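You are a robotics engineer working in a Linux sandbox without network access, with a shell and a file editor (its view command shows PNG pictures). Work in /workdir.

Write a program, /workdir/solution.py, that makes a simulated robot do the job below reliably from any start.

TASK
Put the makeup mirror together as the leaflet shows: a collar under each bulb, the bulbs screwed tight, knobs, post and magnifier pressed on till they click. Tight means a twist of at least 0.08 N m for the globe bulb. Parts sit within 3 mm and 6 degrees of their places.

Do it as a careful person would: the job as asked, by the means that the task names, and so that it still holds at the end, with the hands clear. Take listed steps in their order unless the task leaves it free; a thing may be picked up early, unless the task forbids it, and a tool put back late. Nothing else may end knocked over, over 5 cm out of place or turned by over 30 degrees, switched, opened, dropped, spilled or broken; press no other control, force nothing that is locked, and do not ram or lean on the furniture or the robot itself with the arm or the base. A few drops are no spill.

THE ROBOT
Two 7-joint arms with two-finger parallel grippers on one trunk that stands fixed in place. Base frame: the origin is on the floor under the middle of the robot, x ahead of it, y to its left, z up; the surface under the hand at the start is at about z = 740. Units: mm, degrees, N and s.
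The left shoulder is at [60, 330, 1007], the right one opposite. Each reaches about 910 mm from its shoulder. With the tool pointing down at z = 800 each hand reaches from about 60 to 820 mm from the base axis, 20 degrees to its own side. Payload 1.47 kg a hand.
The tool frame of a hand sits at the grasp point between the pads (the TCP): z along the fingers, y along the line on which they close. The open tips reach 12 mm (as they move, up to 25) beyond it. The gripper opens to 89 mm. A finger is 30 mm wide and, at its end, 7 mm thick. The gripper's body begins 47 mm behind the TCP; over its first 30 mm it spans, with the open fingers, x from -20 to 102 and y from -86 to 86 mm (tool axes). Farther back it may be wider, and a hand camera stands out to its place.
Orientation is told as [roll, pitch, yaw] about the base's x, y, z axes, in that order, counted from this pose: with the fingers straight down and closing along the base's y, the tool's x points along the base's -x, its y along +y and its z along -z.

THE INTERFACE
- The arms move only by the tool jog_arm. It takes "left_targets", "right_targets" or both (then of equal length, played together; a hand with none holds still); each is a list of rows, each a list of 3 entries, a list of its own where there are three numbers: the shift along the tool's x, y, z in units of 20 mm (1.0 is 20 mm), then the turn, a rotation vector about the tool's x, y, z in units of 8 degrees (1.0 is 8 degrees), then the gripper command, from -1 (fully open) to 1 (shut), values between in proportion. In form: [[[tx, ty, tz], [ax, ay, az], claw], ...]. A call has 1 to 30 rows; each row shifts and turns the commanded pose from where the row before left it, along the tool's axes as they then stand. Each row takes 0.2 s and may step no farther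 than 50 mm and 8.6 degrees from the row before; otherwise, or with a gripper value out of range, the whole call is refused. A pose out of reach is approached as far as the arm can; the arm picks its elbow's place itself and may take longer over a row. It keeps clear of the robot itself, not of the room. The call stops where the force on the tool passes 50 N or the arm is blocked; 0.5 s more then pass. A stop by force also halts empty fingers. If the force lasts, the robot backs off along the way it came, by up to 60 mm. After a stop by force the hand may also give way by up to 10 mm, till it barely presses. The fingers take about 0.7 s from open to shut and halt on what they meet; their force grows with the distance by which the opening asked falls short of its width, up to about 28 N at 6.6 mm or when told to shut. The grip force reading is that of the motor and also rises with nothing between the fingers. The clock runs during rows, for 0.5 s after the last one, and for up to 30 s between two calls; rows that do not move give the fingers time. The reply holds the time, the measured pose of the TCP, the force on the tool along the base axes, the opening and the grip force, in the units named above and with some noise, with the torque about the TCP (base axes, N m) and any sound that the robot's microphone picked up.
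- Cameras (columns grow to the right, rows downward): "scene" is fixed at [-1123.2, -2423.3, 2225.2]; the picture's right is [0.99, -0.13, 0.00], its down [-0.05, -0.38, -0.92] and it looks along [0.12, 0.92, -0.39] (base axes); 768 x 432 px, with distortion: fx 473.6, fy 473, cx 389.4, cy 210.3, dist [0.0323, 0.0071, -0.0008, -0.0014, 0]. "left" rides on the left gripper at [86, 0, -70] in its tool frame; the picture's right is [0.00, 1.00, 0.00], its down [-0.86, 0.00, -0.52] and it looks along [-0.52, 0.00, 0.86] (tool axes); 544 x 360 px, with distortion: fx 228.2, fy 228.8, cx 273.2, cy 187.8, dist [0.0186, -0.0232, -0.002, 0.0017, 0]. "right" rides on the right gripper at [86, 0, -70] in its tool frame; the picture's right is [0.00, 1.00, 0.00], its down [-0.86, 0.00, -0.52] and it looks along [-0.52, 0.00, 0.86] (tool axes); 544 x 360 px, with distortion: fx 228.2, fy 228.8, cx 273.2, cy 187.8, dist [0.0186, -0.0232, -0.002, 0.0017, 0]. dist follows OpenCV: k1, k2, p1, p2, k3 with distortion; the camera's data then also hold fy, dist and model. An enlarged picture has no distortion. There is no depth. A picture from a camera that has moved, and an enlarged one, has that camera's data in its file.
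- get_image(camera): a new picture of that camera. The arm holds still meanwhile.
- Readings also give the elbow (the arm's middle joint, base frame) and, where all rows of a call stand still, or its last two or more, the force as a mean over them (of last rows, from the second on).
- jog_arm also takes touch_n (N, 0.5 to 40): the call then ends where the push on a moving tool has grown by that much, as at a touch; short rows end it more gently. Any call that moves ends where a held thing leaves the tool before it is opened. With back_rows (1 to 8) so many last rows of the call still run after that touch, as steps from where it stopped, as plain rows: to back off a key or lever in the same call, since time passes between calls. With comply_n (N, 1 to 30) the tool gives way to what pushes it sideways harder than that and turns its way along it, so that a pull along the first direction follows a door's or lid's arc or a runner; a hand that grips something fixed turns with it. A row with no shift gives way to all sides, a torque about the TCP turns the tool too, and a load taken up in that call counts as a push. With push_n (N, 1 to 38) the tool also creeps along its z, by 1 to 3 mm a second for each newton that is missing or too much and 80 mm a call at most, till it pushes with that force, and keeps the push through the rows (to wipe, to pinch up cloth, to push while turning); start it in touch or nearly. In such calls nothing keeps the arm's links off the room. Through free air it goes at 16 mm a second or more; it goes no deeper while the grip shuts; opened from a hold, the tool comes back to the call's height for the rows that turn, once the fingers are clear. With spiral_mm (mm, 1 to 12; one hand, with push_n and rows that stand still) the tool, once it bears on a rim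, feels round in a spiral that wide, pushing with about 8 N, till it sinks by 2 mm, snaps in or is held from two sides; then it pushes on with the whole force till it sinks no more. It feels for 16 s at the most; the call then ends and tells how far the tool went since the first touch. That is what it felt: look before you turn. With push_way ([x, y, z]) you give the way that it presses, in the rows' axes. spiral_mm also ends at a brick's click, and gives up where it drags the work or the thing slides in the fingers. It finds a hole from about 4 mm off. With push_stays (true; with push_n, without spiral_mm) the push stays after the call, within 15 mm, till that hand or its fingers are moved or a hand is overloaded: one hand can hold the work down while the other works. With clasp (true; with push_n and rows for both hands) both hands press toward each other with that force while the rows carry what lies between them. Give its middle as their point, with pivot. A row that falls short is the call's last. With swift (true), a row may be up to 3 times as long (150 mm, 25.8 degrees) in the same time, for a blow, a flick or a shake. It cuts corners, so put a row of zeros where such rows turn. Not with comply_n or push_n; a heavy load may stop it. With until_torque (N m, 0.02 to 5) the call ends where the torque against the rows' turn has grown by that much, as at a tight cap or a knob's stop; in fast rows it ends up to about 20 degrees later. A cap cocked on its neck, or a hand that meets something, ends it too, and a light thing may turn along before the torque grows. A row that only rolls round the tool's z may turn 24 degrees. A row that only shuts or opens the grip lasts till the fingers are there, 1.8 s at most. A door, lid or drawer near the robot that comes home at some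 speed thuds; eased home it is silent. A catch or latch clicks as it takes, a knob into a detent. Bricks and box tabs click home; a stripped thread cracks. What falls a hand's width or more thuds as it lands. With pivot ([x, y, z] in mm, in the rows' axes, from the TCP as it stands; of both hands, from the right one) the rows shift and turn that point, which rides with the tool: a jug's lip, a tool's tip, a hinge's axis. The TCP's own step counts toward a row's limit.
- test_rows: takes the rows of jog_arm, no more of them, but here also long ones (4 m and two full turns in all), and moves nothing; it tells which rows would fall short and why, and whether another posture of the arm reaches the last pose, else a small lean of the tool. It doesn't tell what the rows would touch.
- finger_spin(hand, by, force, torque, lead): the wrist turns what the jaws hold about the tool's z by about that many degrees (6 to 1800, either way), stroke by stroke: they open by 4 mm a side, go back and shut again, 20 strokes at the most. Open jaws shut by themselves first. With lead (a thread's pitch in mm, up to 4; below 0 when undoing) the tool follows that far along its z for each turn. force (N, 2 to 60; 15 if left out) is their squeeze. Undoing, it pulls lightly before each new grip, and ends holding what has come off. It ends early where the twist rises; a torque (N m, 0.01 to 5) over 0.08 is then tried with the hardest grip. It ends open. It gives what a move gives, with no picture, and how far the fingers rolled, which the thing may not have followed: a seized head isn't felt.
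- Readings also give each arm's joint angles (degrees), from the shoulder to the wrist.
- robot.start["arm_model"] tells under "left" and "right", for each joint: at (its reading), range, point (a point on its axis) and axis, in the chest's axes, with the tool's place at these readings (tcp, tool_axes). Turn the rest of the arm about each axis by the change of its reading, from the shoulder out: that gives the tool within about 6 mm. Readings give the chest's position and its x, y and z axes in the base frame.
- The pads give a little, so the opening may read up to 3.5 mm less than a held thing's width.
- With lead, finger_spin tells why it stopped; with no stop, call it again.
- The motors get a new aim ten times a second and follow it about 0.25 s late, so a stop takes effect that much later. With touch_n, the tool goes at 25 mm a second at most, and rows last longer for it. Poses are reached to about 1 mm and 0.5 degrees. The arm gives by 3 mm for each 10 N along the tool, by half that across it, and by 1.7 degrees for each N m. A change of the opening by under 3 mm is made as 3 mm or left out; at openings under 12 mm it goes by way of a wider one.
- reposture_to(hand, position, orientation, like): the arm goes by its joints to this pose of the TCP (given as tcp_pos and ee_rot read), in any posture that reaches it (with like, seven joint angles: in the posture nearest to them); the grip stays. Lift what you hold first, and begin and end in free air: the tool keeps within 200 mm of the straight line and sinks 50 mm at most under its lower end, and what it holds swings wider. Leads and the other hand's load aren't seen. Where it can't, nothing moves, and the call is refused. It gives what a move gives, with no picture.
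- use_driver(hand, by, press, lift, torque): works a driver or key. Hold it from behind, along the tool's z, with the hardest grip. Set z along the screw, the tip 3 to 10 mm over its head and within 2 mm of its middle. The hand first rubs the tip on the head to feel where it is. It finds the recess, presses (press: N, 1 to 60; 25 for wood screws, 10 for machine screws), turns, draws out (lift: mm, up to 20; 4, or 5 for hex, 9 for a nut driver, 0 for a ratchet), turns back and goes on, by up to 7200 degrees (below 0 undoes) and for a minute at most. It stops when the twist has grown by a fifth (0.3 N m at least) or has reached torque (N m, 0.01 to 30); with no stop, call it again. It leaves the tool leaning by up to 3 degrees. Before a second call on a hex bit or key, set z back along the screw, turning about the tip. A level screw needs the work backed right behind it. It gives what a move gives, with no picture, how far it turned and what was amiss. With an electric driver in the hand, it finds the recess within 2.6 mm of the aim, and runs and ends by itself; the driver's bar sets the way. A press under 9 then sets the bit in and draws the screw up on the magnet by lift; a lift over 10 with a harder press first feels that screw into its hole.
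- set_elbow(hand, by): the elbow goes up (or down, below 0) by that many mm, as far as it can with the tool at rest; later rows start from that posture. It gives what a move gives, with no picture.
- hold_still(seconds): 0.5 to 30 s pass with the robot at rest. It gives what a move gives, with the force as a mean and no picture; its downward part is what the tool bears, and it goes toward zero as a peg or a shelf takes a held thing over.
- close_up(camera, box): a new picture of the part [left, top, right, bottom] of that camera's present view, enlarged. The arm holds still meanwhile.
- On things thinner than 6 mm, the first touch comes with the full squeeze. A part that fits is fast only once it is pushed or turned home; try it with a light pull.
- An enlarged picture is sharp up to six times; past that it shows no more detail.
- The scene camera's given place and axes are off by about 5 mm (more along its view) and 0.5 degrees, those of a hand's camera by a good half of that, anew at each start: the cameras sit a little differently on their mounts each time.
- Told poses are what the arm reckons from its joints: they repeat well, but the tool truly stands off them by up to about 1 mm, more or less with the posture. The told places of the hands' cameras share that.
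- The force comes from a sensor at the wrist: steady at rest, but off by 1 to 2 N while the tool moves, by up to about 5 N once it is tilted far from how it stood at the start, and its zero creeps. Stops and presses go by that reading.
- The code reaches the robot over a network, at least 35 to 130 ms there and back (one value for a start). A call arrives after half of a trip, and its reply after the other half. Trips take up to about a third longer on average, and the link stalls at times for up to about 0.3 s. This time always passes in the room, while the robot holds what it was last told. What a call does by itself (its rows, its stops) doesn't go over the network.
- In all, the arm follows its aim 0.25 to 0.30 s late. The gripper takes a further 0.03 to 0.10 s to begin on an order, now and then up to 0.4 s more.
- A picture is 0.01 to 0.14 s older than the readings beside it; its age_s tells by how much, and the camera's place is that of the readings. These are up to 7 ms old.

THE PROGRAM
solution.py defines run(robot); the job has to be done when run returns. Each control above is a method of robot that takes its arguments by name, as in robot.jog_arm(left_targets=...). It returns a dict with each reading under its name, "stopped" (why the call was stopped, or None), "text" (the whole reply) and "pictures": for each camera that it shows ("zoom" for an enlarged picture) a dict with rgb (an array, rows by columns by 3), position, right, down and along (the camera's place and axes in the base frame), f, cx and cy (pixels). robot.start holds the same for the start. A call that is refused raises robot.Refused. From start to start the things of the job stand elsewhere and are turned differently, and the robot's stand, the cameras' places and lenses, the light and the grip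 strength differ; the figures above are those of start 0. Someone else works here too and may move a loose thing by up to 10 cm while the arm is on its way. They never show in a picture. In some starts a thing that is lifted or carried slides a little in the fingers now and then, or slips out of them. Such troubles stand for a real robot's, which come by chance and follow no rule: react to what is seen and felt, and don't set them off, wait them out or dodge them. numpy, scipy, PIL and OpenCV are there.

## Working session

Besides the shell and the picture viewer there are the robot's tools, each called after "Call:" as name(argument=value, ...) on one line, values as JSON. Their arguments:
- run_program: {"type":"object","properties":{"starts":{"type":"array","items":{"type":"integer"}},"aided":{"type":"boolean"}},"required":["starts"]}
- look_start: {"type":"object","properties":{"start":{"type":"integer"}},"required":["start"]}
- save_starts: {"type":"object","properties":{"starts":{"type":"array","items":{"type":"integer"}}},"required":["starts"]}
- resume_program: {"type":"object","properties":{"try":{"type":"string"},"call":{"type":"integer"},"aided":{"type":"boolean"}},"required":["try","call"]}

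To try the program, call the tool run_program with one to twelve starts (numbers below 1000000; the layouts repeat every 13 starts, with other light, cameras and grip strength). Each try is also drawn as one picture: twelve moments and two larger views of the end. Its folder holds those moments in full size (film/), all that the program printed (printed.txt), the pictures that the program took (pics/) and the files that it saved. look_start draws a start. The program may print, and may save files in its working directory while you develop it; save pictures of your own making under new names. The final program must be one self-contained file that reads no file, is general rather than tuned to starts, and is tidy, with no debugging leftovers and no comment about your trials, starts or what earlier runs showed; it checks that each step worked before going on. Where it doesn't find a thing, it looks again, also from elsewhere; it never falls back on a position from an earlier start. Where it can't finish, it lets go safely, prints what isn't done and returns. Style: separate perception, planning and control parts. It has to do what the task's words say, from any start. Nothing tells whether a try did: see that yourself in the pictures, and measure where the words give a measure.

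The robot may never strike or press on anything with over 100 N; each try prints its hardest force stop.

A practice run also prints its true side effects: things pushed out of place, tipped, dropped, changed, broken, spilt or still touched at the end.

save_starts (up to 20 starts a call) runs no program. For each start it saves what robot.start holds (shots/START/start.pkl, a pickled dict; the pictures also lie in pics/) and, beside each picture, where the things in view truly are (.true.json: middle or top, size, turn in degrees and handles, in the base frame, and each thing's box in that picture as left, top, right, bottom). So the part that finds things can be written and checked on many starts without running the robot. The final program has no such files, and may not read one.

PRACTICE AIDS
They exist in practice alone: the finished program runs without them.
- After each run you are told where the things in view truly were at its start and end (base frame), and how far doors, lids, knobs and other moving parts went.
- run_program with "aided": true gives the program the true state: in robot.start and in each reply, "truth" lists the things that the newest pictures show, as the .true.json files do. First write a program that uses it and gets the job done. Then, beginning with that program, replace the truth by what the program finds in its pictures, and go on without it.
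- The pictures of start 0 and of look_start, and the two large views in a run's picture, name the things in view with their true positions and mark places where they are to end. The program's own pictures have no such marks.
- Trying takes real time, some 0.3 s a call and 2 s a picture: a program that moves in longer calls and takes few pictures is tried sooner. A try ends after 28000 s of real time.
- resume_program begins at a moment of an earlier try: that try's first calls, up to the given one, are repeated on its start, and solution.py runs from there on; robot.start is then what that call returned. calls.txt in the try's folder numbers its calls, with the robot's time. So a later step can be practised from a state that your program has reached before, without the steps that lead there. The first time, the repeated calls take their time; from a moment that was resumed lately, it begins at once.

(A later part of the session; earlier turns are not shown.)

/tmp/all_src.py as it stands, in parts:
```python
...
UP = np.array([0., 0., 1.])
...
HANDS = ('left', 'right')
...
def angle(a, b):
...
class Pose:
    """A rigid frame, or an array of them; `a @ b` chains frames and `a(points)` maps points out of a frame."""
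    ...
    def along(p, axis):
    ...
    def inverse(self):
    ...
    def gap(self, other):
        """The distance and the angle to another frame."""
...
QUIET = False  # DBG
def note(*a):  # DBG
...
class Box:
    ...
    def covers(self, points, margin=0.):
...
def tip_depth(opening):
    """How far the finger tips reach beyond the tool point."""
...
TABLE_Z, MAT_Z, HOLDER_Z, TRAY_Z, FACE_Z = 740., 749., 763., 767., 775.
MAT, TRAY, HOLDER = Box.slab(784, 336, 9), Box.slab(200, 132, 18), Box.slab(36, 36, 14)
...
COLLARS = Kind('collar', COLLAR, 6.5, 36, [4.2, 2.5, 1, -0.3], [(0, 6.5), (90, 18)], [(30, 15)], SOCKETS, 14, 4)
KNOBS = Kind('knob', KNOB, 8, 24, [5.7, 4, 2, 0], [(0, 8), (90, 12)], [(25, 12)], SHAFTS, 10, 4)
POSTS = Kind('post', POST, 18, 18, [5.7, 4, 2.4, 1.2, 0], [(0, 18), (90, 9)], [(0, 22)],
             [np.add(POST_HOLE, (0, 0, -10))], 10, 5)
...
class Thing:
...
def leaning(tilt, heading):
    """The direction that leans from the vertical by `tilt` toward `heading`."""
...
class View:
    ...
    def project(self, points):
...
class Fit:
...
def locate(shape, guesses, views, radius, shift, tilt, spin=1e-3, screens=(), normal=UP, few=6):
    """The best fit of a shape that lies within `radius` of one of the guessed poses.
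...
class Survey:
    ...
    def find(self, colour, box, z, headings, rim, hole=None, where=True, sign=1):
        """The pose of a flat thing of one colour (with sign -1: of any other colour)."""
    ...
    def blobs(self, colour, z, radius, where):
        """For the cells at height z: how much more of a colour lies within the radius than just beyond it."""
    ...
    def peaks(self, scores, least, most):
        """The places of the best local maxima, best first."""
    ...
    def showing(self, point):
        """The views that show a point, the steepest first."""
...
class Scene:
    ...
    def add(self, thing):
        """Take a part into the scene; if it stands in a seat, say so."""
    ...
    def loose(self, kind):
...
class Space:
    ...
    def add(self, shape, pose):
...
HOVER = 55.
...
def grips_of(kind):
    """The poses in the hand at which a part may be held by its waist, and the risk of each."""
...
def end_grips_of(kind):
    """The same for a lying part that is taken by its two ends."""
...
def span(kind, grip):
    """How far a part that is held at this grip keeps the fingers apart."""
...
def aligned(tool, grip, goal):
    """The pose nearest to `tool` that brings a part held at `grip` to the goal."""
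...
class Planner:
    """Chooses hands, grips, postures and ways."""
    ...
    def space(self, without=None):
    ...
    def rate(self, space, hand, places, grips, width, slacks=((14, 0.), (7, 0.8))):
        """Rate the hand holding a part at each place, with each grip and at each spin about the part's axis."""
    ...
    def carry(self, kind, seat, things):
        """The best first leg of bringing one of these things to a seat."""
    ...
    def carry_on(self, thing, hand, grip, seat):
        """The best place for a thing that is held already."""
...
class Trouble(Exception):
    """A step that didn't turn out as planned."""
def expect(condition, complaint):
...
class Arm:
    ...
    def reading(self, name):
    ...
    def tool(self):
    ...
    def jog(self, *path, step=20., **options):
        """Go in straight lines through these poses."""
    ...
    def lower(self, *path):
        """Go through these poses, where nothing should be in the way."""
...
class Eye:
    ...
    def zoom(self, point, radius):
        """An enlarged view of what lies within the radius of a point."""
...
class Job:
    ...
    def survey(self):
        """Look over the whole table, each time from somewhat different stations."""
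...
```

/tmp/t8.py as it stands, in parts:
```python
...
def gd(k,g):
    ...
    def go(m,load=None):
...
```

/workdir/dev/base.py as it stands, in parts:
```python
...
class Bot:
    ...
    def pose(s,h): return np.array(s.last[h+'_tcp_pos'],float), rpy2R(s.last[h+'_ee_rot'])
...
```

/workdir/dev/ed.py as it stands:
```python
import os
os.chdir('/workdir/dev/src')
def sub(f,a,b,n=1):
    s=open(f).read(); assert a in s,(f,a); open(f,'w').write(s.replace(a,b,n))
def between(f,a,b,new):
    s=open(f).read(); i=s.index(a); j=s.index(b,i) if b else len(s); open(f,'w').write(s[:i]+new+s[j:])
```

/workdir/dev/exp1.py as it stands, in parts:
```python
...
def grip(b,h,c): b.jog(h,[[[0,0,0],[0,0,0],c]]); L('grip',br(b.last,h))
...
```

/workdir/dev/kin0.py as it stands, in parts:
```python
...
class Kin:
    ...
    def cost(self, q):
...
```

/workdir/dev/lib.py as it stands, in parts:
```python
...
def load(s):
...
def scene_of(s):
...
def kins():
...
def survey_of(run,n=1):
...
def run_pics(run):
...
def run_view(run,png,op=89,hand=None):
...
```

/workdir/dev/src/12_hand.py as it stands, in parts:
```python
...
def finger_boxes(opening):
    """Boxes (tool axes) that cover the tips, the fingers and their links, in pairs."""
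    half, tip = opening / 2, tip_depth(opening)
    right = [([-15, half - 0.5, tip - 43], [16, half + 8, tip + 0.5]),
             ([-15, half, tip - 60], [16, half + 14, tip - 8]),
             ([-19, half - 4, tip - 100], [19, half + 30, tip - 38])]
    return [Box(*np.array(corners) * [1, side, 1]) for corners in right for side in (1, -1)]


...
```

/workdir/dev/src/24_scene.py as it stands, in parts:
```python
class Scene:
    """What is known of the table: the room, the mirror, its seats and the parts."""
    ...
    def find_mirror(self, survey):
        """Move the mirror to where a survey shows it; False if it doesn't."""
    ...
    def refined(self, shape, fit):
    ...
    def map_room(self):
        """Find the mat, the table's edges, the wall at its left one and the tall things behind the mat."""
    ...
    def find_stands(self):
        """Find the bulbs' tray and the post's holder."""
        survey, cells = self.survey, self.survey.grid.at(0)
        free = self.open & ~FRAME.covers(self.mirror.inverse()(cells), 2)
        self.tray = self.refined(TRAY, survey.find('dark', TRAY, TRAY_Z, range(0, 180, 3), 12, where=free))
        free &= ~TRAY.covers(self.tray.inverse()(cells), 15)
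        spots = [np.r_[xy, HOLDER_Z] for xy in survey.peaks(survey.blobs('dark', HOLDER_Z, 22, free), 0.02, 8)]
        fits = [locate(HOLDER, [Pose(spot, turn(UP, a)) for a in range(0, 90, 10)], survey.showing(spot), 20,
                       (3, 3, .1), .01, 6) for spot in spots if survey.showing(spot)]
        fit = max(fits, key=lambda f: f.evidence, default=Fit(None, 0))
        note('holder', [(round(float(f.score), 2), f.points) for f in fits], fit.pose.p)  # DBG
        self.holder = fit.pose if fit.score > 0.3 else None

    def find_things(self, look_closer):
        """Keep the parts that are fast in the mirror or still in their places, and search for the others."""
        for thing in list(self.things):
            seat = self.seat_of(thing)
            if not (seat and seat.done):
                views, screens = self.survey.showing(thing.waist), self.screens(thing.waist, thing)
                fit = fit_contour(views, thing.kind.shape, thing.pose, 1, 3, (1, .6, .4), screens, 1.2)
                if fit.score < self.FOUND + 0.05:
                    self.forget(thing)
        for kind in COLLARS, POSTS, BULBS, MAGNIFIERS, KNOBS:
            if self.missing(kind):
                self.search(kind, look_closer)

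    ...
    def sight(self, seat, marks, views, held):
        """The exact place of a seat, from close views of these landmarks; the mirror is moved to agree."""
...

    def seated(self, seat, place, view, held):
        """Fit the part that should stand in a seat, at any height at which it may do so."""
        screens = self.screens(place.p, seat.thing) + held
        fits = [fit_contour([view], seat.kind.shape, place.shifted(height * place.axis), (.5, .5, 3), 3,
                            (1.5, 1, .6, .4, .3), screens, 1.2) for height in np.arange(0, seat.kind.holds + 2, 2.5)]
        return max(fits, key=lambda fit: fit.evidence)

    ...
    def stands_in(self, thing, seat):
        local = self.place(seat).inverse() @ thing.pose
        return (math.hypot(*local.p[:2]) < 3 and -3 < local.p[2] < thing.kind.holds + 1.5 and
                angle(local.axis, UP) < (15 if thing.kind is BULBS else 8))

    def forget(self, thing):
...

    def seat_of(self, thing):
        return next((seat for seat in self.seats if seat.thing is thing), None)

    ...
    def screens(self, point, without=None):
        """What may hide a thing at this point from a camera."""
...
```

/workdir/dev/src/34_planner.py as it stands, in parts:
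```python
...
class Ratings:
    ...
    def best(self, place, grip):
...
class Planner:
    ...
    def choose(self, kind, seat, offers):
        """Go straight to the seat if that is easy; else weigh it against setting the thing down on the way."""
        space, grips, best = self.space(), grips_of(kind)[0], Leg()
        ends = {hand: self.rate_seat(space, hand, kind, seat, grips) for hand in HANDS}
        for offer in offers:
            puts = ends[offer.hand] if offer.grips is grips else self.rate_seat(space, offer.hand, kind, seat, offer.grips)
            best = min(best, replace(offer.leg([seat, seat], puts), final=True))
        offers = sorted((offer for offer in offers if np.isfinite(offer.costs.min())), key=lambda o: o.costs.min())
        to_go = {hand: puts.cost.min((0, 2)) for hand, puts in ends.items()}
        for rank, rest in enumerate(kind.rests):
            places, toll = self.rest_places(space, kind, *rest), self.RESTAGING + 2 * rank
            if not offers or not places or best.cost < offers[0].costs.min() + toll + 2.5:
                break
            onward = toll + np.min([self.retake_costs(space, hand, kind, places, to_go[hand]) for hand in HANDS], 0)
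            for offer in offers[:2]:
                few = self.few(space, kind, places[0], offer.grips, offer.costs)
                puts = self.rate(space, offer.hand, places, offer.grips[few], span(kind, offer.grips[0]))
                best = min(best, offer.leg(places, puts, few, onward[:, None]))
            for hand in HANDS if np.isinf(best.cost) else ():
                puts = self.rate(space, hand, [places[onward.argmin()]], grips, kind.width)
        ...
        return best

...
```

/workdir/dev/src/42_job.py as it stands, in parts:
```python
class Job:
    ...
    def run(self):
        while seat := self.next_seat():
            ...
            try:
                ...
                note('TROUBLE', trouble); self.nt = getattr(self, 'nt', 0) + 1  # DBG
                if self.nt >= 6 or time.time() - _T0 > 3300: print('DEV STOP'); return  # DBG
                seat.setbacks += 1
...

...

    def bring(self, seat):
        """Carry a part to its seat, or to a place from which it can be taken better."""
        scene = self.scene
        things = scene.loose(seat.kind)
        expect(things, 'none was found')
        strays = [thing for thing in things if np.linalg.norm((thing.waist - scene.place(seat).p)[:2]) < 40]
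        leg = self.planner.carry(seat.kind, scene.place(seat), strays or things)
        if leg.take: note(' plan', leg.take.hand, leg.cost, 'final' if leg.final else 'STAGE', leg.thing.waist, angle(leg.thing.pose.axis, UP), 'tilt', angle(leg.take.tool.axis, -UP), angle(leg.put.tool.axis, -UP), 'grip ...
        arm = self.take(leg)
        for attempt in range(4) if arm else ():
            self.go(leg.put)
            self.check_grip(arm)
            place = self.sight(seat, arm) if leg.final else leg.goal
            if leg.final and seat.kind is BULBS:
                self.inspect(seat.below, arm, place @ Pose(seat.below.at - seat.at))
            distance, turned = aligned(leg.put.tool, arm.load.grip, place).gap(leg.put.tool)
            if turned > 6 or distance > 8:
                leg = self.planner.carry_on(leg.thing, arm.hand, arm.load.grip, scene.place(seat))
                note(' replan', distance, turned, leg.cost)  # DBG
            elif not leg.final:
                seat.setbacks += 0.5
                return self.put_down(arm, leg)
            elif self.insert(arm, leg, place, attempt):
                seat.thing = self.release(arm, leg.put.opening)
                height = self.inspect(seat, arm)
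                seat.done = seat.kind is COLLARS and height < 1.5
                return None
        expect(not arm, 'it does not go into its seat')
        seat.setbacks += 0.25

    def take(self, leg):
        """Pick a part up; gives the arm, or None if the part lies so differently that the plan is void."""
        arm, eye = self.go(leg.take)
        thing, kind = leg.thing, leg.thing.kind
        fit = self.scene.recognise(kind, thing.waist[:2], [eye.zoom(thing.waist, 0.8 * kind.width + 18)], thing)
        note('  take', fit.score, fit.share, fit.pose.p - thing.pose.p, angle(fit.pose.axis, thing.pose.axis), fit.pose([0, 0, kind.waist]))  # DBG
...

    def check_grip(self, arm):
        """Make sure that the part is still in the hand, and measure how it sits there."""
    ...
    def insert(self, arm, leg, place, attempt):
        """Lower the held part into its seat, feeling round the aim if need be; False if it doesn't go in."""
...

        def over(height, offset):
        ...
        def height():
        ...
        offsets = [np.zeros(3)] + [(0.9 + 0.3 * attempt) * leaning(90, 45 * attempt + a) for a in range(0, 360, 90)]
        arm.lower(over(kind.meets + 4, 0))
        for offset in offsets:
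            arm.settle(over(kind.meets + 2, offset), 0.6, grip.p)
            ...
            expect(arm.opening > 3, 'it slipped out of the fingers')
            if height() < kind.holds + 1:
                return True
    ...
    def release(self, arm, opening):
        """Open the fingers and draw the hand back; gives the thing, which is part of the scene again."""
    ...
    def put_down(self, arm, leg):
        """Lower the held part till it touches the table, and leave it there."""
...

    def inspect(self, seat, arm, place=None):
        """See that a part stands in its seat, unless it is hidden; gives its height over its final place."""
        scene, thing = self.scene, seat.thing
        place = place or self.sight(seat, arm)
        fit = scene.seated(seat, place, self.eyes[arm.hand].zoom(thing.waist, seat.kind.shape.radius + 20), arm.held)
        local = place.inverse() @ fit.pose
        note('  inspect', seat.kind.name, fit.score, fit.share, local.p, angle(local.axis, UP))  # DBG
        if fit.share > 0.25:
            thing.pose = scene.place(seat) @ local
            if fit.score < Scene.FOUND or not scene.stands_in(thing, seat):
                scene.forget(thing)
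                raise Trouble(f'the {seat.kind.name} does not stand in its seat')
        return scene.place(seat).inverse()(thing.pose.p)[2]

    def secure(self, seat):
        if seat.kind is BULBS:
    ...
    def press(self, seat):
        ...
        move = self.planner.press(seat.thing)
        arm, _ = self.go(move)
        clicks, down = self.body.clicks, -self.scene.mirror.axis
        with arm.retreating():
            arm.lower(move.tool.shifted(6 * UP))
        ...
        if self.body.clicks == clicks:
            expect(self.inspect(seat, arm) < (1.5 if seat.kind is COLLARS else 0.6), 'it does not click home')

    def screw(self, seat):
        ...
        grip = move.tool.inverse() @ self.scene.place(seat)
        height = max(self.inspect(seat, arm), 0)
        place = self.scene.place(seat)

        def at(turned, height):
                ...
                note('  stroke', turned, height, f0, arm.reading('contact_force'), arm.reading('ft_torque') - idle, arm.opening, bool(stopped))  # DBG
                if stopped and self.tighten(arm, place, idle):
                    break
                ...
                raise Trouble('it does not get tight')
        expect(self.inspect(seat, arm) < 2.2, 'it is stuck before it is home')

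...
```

```bash
cd /workdir/dev/src; cat > /tmp/e.py <<'E'
exec(open('/workdir/dev/ed.py').read())
sub('34_planner.py',"for hand in HANDS if np.isinf(best.cost) else ():","for hand in HANDS if best.cost > 4 * self.RESTAGING and rest != kind.rests[-1] else ():")
between('24_scene.py','        free &= ~TRAY.covers','    def find_things','''        free &= ~TRAY.covers(self.tray.inverse()(cells), 15) & MAT.covers(self.mat.inverse()(cells), 60)
        self.holder = self.refined(HOLDER, survey.find('dark', HOLDER, HOLDER_Z, range(0, 90, 5), 7, where=free))

''')
E
python3 /tmp/e.py; cd /tmp; cat > /tmp/p.py <<'E'
exec(open('/workdir/dev/lib.py').read())
os.chdir('/tmp'); QUIET=True
for s in sys.argv[1:]:
    sv=survey_of(f'014_start{s}'); C=Scene(); C.survey=sv; C.map_room(); C.find_mirror(sv); C.find_stands(); O=scene_of(int(s))
    print(s,C.holder.p,O.holder.p,[round(math.degrees(math.atan2(x.R[1,0],x.R[0,0]))%90,1) for x in (C.holder,O.holder,C.mat)])
    d=pickle.load(open(f'/tmp/scene{s}.pkl','rb')); d['poses']['holder']=(C.holder.p,C.holder.R); pickle.dump(d,open(f'/tmp/scene{s}.pkl','wb'))
E
(python3 p.py 39 40 41 43 44 45 > c1.txt &  python3 p.py 46 47 48 49 50 51 > c2.txt; wait); cat c1.txt c2.txt; ONLY=post python3 t8.py 50
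```

```text
39 [ 736.3  -468.56  762.99] [ 563.23 -275.02  762.94] [81.7, 81.9, 81.8]
40 [ 536.52 -341.47  763.01] [ 543.01 -203.17  762.97] [0.7, 1.7, 2.0]
41 [ 720.95 -328.49  763.  ] [ 581.3  -214.98  762.97] [87.1, 3.2, 3.8]
43 [ 721.4  -324.67  763.01] [ 561.23 -215.9   762.97] [6.5, 83.8, 84.0]
44 [ 719.21 -394.87  763.  ] [ 532.55 -252.17  763.01] [3.5, 85.9, 86.1]
45 [ 594.87 -356.25  763.  ] [ 591.19 -240.37  762.99] [88.2, 88.4, 87.7]
46 [738.39 392.1  763.  ] [232.7   92.77 763.  ] [76.7, 6.1, 85.9]
47 [ 716.26 -397.8   763.01] [ 545.4  -294.59  762.97] [85.0, 86.8, 86.7]
48 [ 684.35 -402.25  763.  ] [ 536.47 -309.67  762.97] [86.7, 83.7, 83.7]
49 [ 849.37 -125.66  763.  ] [ 606.71 -103.54  762.98] [86.5, 5.9, 6.2]
50 [ 715.25 -378.54  763.  ] [ 542.21 -208.02  762.95] [87.2, 89.1, 0.0]
51 [ 750.53 -485.38  762.99] [ 525.94 -394.65  763.  ] [87.1, 80.5, 80.1]
== 50 11
pos r7.0[p30 x-6 d0]P0
5 s
```

```bash
cd /workdir/dev/src; cat > /tmp/e.py <<'E'
exec(open('/workdir/dev/ed.py').read())
between('24_scene.py','        free &= ~TRAY.covers','    def find_things','''        free &= ~TRAY.covers(self.tray.inverse()(cells), 15) & MAT.covers(self.mat.inverse()(cells), 60)
        spots = [np.r_[xy, HOLDER_Z] for xy in survey.peaks(survey.blobs('dark', HOLDER_Z, 22, free), 0.01, 8)]
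        fits = [locate(HOLDER, [Pose(spot, self.mat.R)], survey.showing(spot), 20, (3, 3, .1), .01, 2)
                for spot in spots if survey.showing(spot)]
        self.holder = max(fits, key=lambda fit: fit.evidence, default=Fit(None, 0)).pose
        note('holder', [(round(float(f.score), 2), f.points, f.pose.p[:2].round()) for f in fits])  # DBG

''')
E
python3 /tmp/e.py; cd /tmp; sed -i "s/os.chdir('\/tmp'); QUIET=True/os.chdir('\/tmp'); note=lambda *a: a[0]=='holder' and print(sorted(a[1],key=lambda x:-x[0])[:3])/" p.py
(python3 p.py 39 40 41 43 44 45 > c1.txt &  python3 p.py 46 47 48 49 50 51 > c2.txt; wait); cat c1.txt c2.txt | sed 's/array//g'; ONLY=post python3 t8.py 50
```

```text
[(0.66, 852, ([ 563., -275.])), (0.25, 716, ([ 748., -485.])), (0.2, 702, ([ 493., -321.]))]
39 [ 563.23 -275.03  762.94] [ 736.3  -468.56  762.99] [81.9, 81.7, 81.8]
[(0.43, 1450, ([ 543., -203.])), (0.2, 1065, ([ 530., -352.])), (0.17, 1024, ([474., 206.]))]
40 [ 543.01 -203.14  762.97] [ 536.52 -341.47  763.01] [2.0, 0.7, 2.0]
[(0.56, 1530, ([ 581., -215.])), (0.23, 1237, ([ 744., -167.])), (0.22, 897, ([773., 396.]))]
41 [ 581.31 -214.99  762.97] [ 720.95 -328.49  763.  ] [3.3, 87.1, 3.8]
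[(0.4, 1475, ([ 561., -216.])), (0.21, 789, ([ 494., -311.])), (0.2, 811, ([ 730., -334.]))]
43 [ 561.31 -215.83  762.98] [ 721.4  -324.67  763.01] [84.4, 6.5, 84.0]
[(0.57, 1028, ([ 533., -252.])), (0.23, 1155, ([ 653., -233.])), (0.22, 811, ([ 726., -409.]))]
44 [ 532.53 -252.17  763.01] [ 719.21 -394.87  763.  ] [85.9, 3.5, 86.1]
[(0.63, 986, ([ 591., -240.])), (0.25, 635, ([ 800., -446.])), (0.22, 426, ([842.,  30.]))]
45 [ 591.24 -240.36  762.99] [ 594.87 -356.25  763.  ] [88.2, 88.2, 87.7]
[(0.5, 1521, ([ 551., -181.])), (0.18, 824, ([ 485., -339.])), (0.18, 1065, ([ 530., -220.]))]
46 [ 550.77 -181.44  763.  ] [738.39 392.1  763.  ] [85.9, 76.7, 85.9]
[(0.65, 936, ([ 545., -295.])), (0.22, 852, ([ 453., -407.])), (0.18, 770, ([ 724., -412.]))]
47 [ 545.4  -294.59  762.97] [ 716.26 -397.8   763.01] [86.8, 85.0, 86.7]
[(0.64, 1017, ([ 536., -310.])), (0.27, 426, ([815.,  26.])), (0.23, 1158, ([ 583., -476.]))]
48 [ 536.47 -309.67  762.97] [ 684.35 -402.25  763.  ] [83.7, 86.7, 83.7]
[(0.52, 1827, ([ 607., -104.])), (0.25, 598, ([820., 150.])), (0.22, 852, ([773., 397.]))]
49 [ 606.73 -103.53  762.98] [ 849.37 -125.66  763.  ] [6.1, 86.5, 6.2]
[(0.53, 1530, ([ 542., -208.])), (0.2, 811, ([ 528., -286.])), (0.17, 770, ([ 709., -379.]))]
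50 [ 542.21 -208.02  762.95] [ 715.25 -378.54  763.  ] [89.2, 87.2, 0.0]
[(0.64, 983, ([ 526., -395.])), (0.26, 639, ([ 569., -505.])), (0.25, 426, ([822.,  -9.]))]
51 [ 525.93 -394.65  763.  ] [ 750.53 -485.38  762.99] [80.4, 87.1, 80.1]
== 50 11
pos r15.2[p30 x-12 d1]>0>l0.1P0
14 s
```

```bash
cd /tmp; cat > /tmp/p.py <<'E'
exec(open('/workdir/dev/lib.py').read())
os.chdir('/tmp'); QUIET=True
exec(open('/tmp/t8.py').read().split('\n',2)[2].split('only=')[0])
for s,c,h in (43,[583.3,-246.3,758],42),(50,[554,-173.5,758],-58),(50,[554,-174.5,758],-59),(48,0,0):
    C=scene_of(s); P=Planner(C,kins()); k=POSTS
    if c: C.add(Thing(POSTS,Pose.along(np.array(c)-17*leaning(90,h),leaning(90,h))))
    C.things=[t for t in C.things if t.kind not in (COLLARS,KNOBS)]
    th=C.loose(k)[0]; sp=P.space(th)
    for g,r in grips_of(k),end_grips_of(k):
        c=P.rate(sp,'right',[th.pose],g,span(k,g[0])).cost[0].min(-1)+r
        print(s,'take',[(gd(k,g[i]),round(float(c[i]),1)) for i in np.argsort(c)[:5] if c[i]<99])
E
python3 p.py
```

```text
43 take []
43 take [('p-180s-90 x0 d6', 2.0), ('p-0s90 x0 d6', 2.2), ('p-180s-90 x-4 d6', 2.3), ('p-0s90 x4 d6', 2.3), ('p-180s-90 x0 d4', 2.5)]
50 take [('p100 x-12 d2', 4.9), ('p90 x-12 d1', 5.2), ('p80 x-12 d1', 5.2), ('p100 x-12 d1', 5.3), ('p-90 x12 d1', 6.2)]
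50 take []
50 take [('p90 x-12 d1', 5.2), ('p100 x-12 d1', 5.3), ('p100 x-12 d2', 5.3), ('p80 x-12 d1', 5.6), ('p90 x-12 d2', 6.2)]
50 take []
48 take [('p-90 x0 d6', 2.2), ('p90 x0 d6', 2.2), ('p90 x2 d6', 2.3), ('p-90 x0 d4', 2.4), ('p90 x0 d4', 2.5)]
48 take []
```

```bash
cd /tmp; cat > /tmp/p.py <<'E'
exec(open('/workdir/dev/lib.py').read())
os.chdir('/tmp'); QUIET=True
run='014_start46'; ps=run_pics(run)
ims=[]
for p,h,op in (ps[-1][2],'left',54),([x for x in ps if x[0]>64][1][2],'right',50):
  v=run_view(run,p,op,h); 
for p,h,op,sc in ([x for x in ps if x[0]==250][0][2],'left',50,5),:
    v=run_view(run,p,op,'left' if 'left' in p else 'right'); im=cv2.resize((255*(v.rgb[:,:,::-1]/255.)**.55).astype(np.uint8),None,fx=sc,fy=sc,interpolation=cv2.INTER_CUBIC)
    tip=tip_depth(op)
    for sgn in 1,-1:
      for x,col in (16,(0,255,0)),:
        for t in 0,7,14:
            for d in 0,8,16,24,32,40:
                u=((v.project(v.tool([x,sgn*(op/2+t),tip-d]))+.5)*sc).astype(int); cv2.circle(im,tuple(u),2,col if t<10 else (0,0,255),-1)
    ims.append(im[190*sc:330*sc,160*sc:390*sc][::-1,::-1].copy())
cv2.imwrite('/tmp/z.png',ims[0])
E
python3 p.py
```

```text
(no output)
```

View /tmp/z.png

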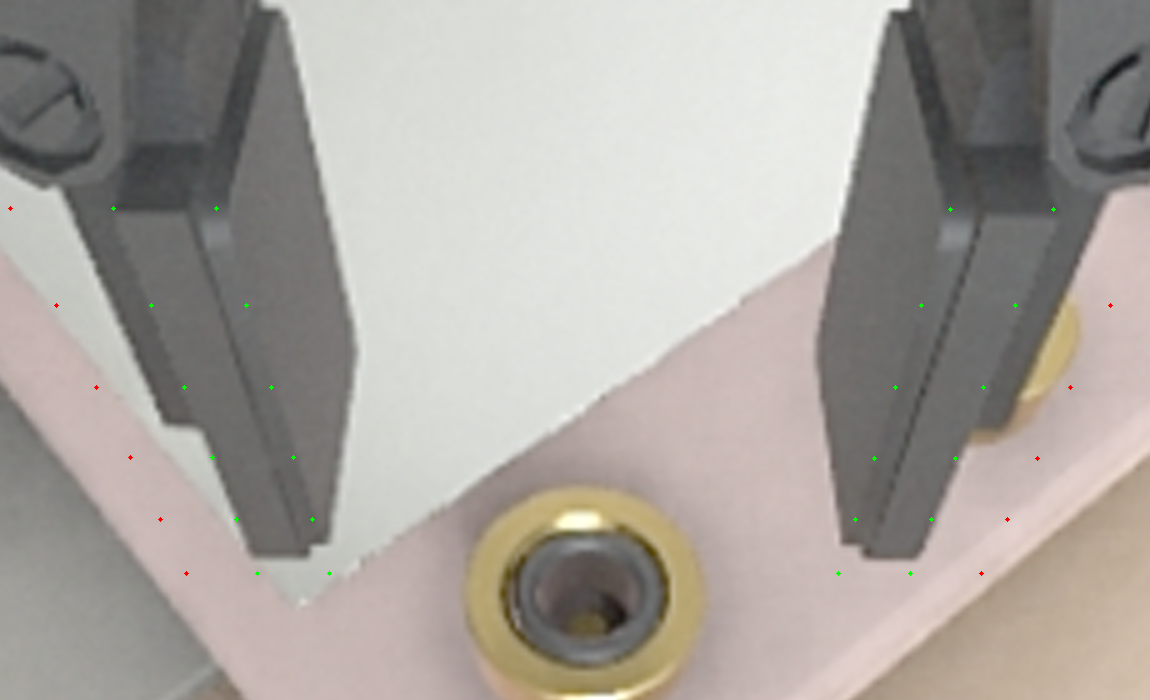

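```bash
cd /workdir/dev/src; cat > /tmp/e.py <<'E'
exec(open('/workdir/dev/ed.py').read())
sub('12_hand.py',"([-15, half, tip - 60], [16, half + 14, tip - 8])","([-11, half, tip - 60], [12, half + 14, tip - 9])")
between('42_job.py','    def bring(','    def take(','''    def bring(self, seat):
        """Carry a part to its seat, or to a place from which it can be taken better."""
        scene = self.scene
        things = scene.loose(seat.kind)
        expect(things, 'none was found')
        strays = [thing for thing in things if np.linalg.norm((thing.waist - scene.place(seat).p)[:2]) < 40]
        leg = self.planner.carry(seat.kind, scene.place(seat), strays or things)
        if leg.take: note(' plan', leg.take.hand, leg.cost, 'final' if leg.final else 'STAGE', leg.thing.waist, angle(leg.thing.pose.axis, UP), 'tilt', angle(leg.take.tool.axis, -UP), angle(leg.put.tool.axis, -UP), 'grip', leg.grip([0, 0, seat.kind.waist]), 'open', leg.take.opening)  # DBG
        if arm := self.take(leg):
            self.deliver(seat, arm, leg)
        else:
            seat.setbacks += 0.25

    def deliver(self, seat, arm, leg):
        """Put the held part where the plan says, and plan anew if it sits otherwise in the hand."""
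        for attempt in range(5):
            self.go(leg.put)
            self.check_grip(arm)
            place = self.sight(seat, arm) if leg.final else leg.goal
            distance, turned = aligned(leg.put.tool, arm.load.grip, place).gap(leg.put.tool)
            if turned > 6 or distance > 8:
                leg = self.planner.carry_on(leg.thing, arm.hand, arm.load.grip, self.scene.place(seat))
                note(' replan', distance, turned, leg.cost, leg.final)  # DBG
            elif not leg.final:
                seat.setbacks += 0.5
                self.put_down(arm, leg)
                return
            elif self.insert(arm, leg, place, attempt):
                seat.thing = self.release(arm, leg.put.opening)
                felt = place.inverse()(seat.thing.pose.p)[2]
                seat.done = min(felt, self.inspect(seat, arm, place)) < 1 and seat.kind is COLLARS
                return
        raise Trouble('it does not go into its seat')

''')
sub('42_job.py','''        arm.lower(over(kind.meets + 4, 0))
''','''        arm.jog(over(HOVER, 0))
        arm.lower(over(kind.meets + 4, 0))
''')
sub('42_job.py',"if height() < kind.holds + 1:","if height() < max(kind.holds + 1, kind.meets / 2):")
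between('42_job.py','    def inspect(','    def secure','''    def inspect(self, seat, arm, place=None):
        """See that a part stands in its seat, unless it is hidden; gives its height over its final place."""
        scene, thing = self.scene, seat.thing
        place = place or scene.place(seat)
        fit = scene.seated(seat, place, self.eyes[arm.hand].zoom(thing.waist, seat.kind.shape.radius + 20))
        local = place.inverse() @ fit.pose
        note('  inspect', seat.kind.name, fit.score, fit.share, local.p, angle(local.axis, UP))  # DBG
        if fit.share > 0.35:
            thing.pose = scene.place(seat) @ local
            if fit.score < Scene.FOUND or not scene.stands_in(thing, seat):
                scene.forget(thing)
                raise Trouble('it does not stand in its seat')
        return scene.place(seat).inverse()(thing.pose.p)[2]

''')
sub('24_scene.py',"def seated(self, seat, place, view, held):","def seated(self, seat, place, view):")
sub('24_scene.py',"self.screens(place.p, seat.thing) + held","self.screens(place.p, seat.thing)")
sub('24_scene.py',"-3 < local.p[2] < thing.kind.holds + 1.5","-4 < local.p[2] < thing.kind.holds + 4")
sub('42_job.py',"expect(self.inspect(seat, arm) < (1.5 if seat.kind is COLLARS else 0.6), 'it does not click home')","expect(self.inspect(seat, arm) < 1.8, 'it does not go home')")
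sub('42_job.py',"""        arm, _ = self.go(move)
        clicks, down""","""        arm, _ = self.go(move)
        self.inspect(seat, arm)
        clicks, down""")
sub('42_job.py',"""        height = max(self.inspect(seat, arm), 0)
        place = self.scene.place(seat)
""","""        height = max(self.inspect(seat, arm), 0)
        place, total = self.scene.place(seat), 0
""")
sub('42_job.py',"""                if stopped and self.tighten""","""                total += turned
                if stopped and self.tighten""")
sub('42_job.py',"expect(self.inspect(seat, arm) < 2.2, 'it is stuck before it is home')","expect(self.inspect(seat, arm) < 2.5 or total > 2.5 * 360, 'it is stuck before it is home')")
sub('42_job.py',"""                if self.nt >= 6""","""                pickle.dump(dict(room=self.scene.room[::1].astype(np.int16), table=(self.scene.table.low, self.scene.table.high), poses={k: (getattr(self.scene, k).p, getattr(self.scene, k).R) for k in ('mat', 'mirror', 'tray', 'holder') if getattr(self.scene, k)}, things=[(t.kind.name, t.pose.p, t.pose.R) for t in self.scene.things], joints={h: a.reading('joint angles') for h, a in self.arms.items()}, move=self.last_move and (self.last_move.hand, self.last_move.tool.p, self.last_move.tool.R, self.last_move.joints)), open(f'trouble{self.nt}.pkl', 'wb'))  # DBG
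                if self.nt >= 6""")
sub('42_job.py',"time.time() - _T0 > 3300","time.time() - _T0 > 4500")
E
python3 /tmp/e.py; cd /workdir; python3 dev/build.py; cd /tmp; ONLY=post python3 t8.py 50 48 43; df -h /workdir | tail -1; du -sh /workdir/runs
```

```text
2078 lines
undefined set() unused {'SHAFT', 'os'}
unused methods []
long [900, 1341, 1416, 1487, 1717]
== 50 11
pos r15.2[p30 x-12 d1]>0>l0.1P0
14 s
== 48 9
pos r9.9[p30 x-12 d2]>0>r0.0P0
11 s
== 43 4
pos r16.3[p-180s-90 x0 d6]>90>l9.1[p40 x-9 d0]>0>l0.1P0
19 s
/dev/vda        252G  2.9G   79G   4% /
1.3G	/workdir/runs
```

```bash
cd /workdir/dev/src; cat > /tmp/e.py <<'E'
exec(open('/workdir/dev/ed.py').read())
sub('24_scene.py','''            if not (seat and seat.done):
''','''            if not (seat and seat.done) or (thing.kind is COLLARS and not self.covered(seat)):
''')
sub('24_scene.py',"if fit.score < self.FOUND + 0.05:\n                    self.forget","if fit.score < (0.3 if seat else self.FOUND):\n                    note('forget', thing.kind.name, thing.pose.p, fit.score)  # DBG\n                    self.forget")
sub('24_scene.py','''    def seat_of(self, thing):''','''    def covered(self, seat):
        return any(other.below is seat and other.thing for other in self.seats)

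    def seat_of(self, thing):''')
E
python3 /tmp/e.py; cd /workdir; python3 dev/build.py; grep -n SHAFT solution.py | cut -c1-140
```

```text
2082 lines
undefined set() unused {'os', 'SHAFT'}
unused methods []
long [901, 1345, 1420, 1491, 1721]
307:SHAFT = Turned([(0, 0), (3, 0), (3, 9.1), (2.1, 10), (0, 10)])
313:SHAFTS = [(-62, -102, 0), (62, -102, 0)]
315:FITTINGS = [(SOCKET, at) for at in SOCKETS] + [(SHAFT, at) for at in SHAFTS]
336:KNOBS = Kind('knob', KNOB, 8, 24, [5.7, 4, 2, 0], [(0, 8), (90, 12)], [(25, 12)], SHAFTS, 10, 4)
```

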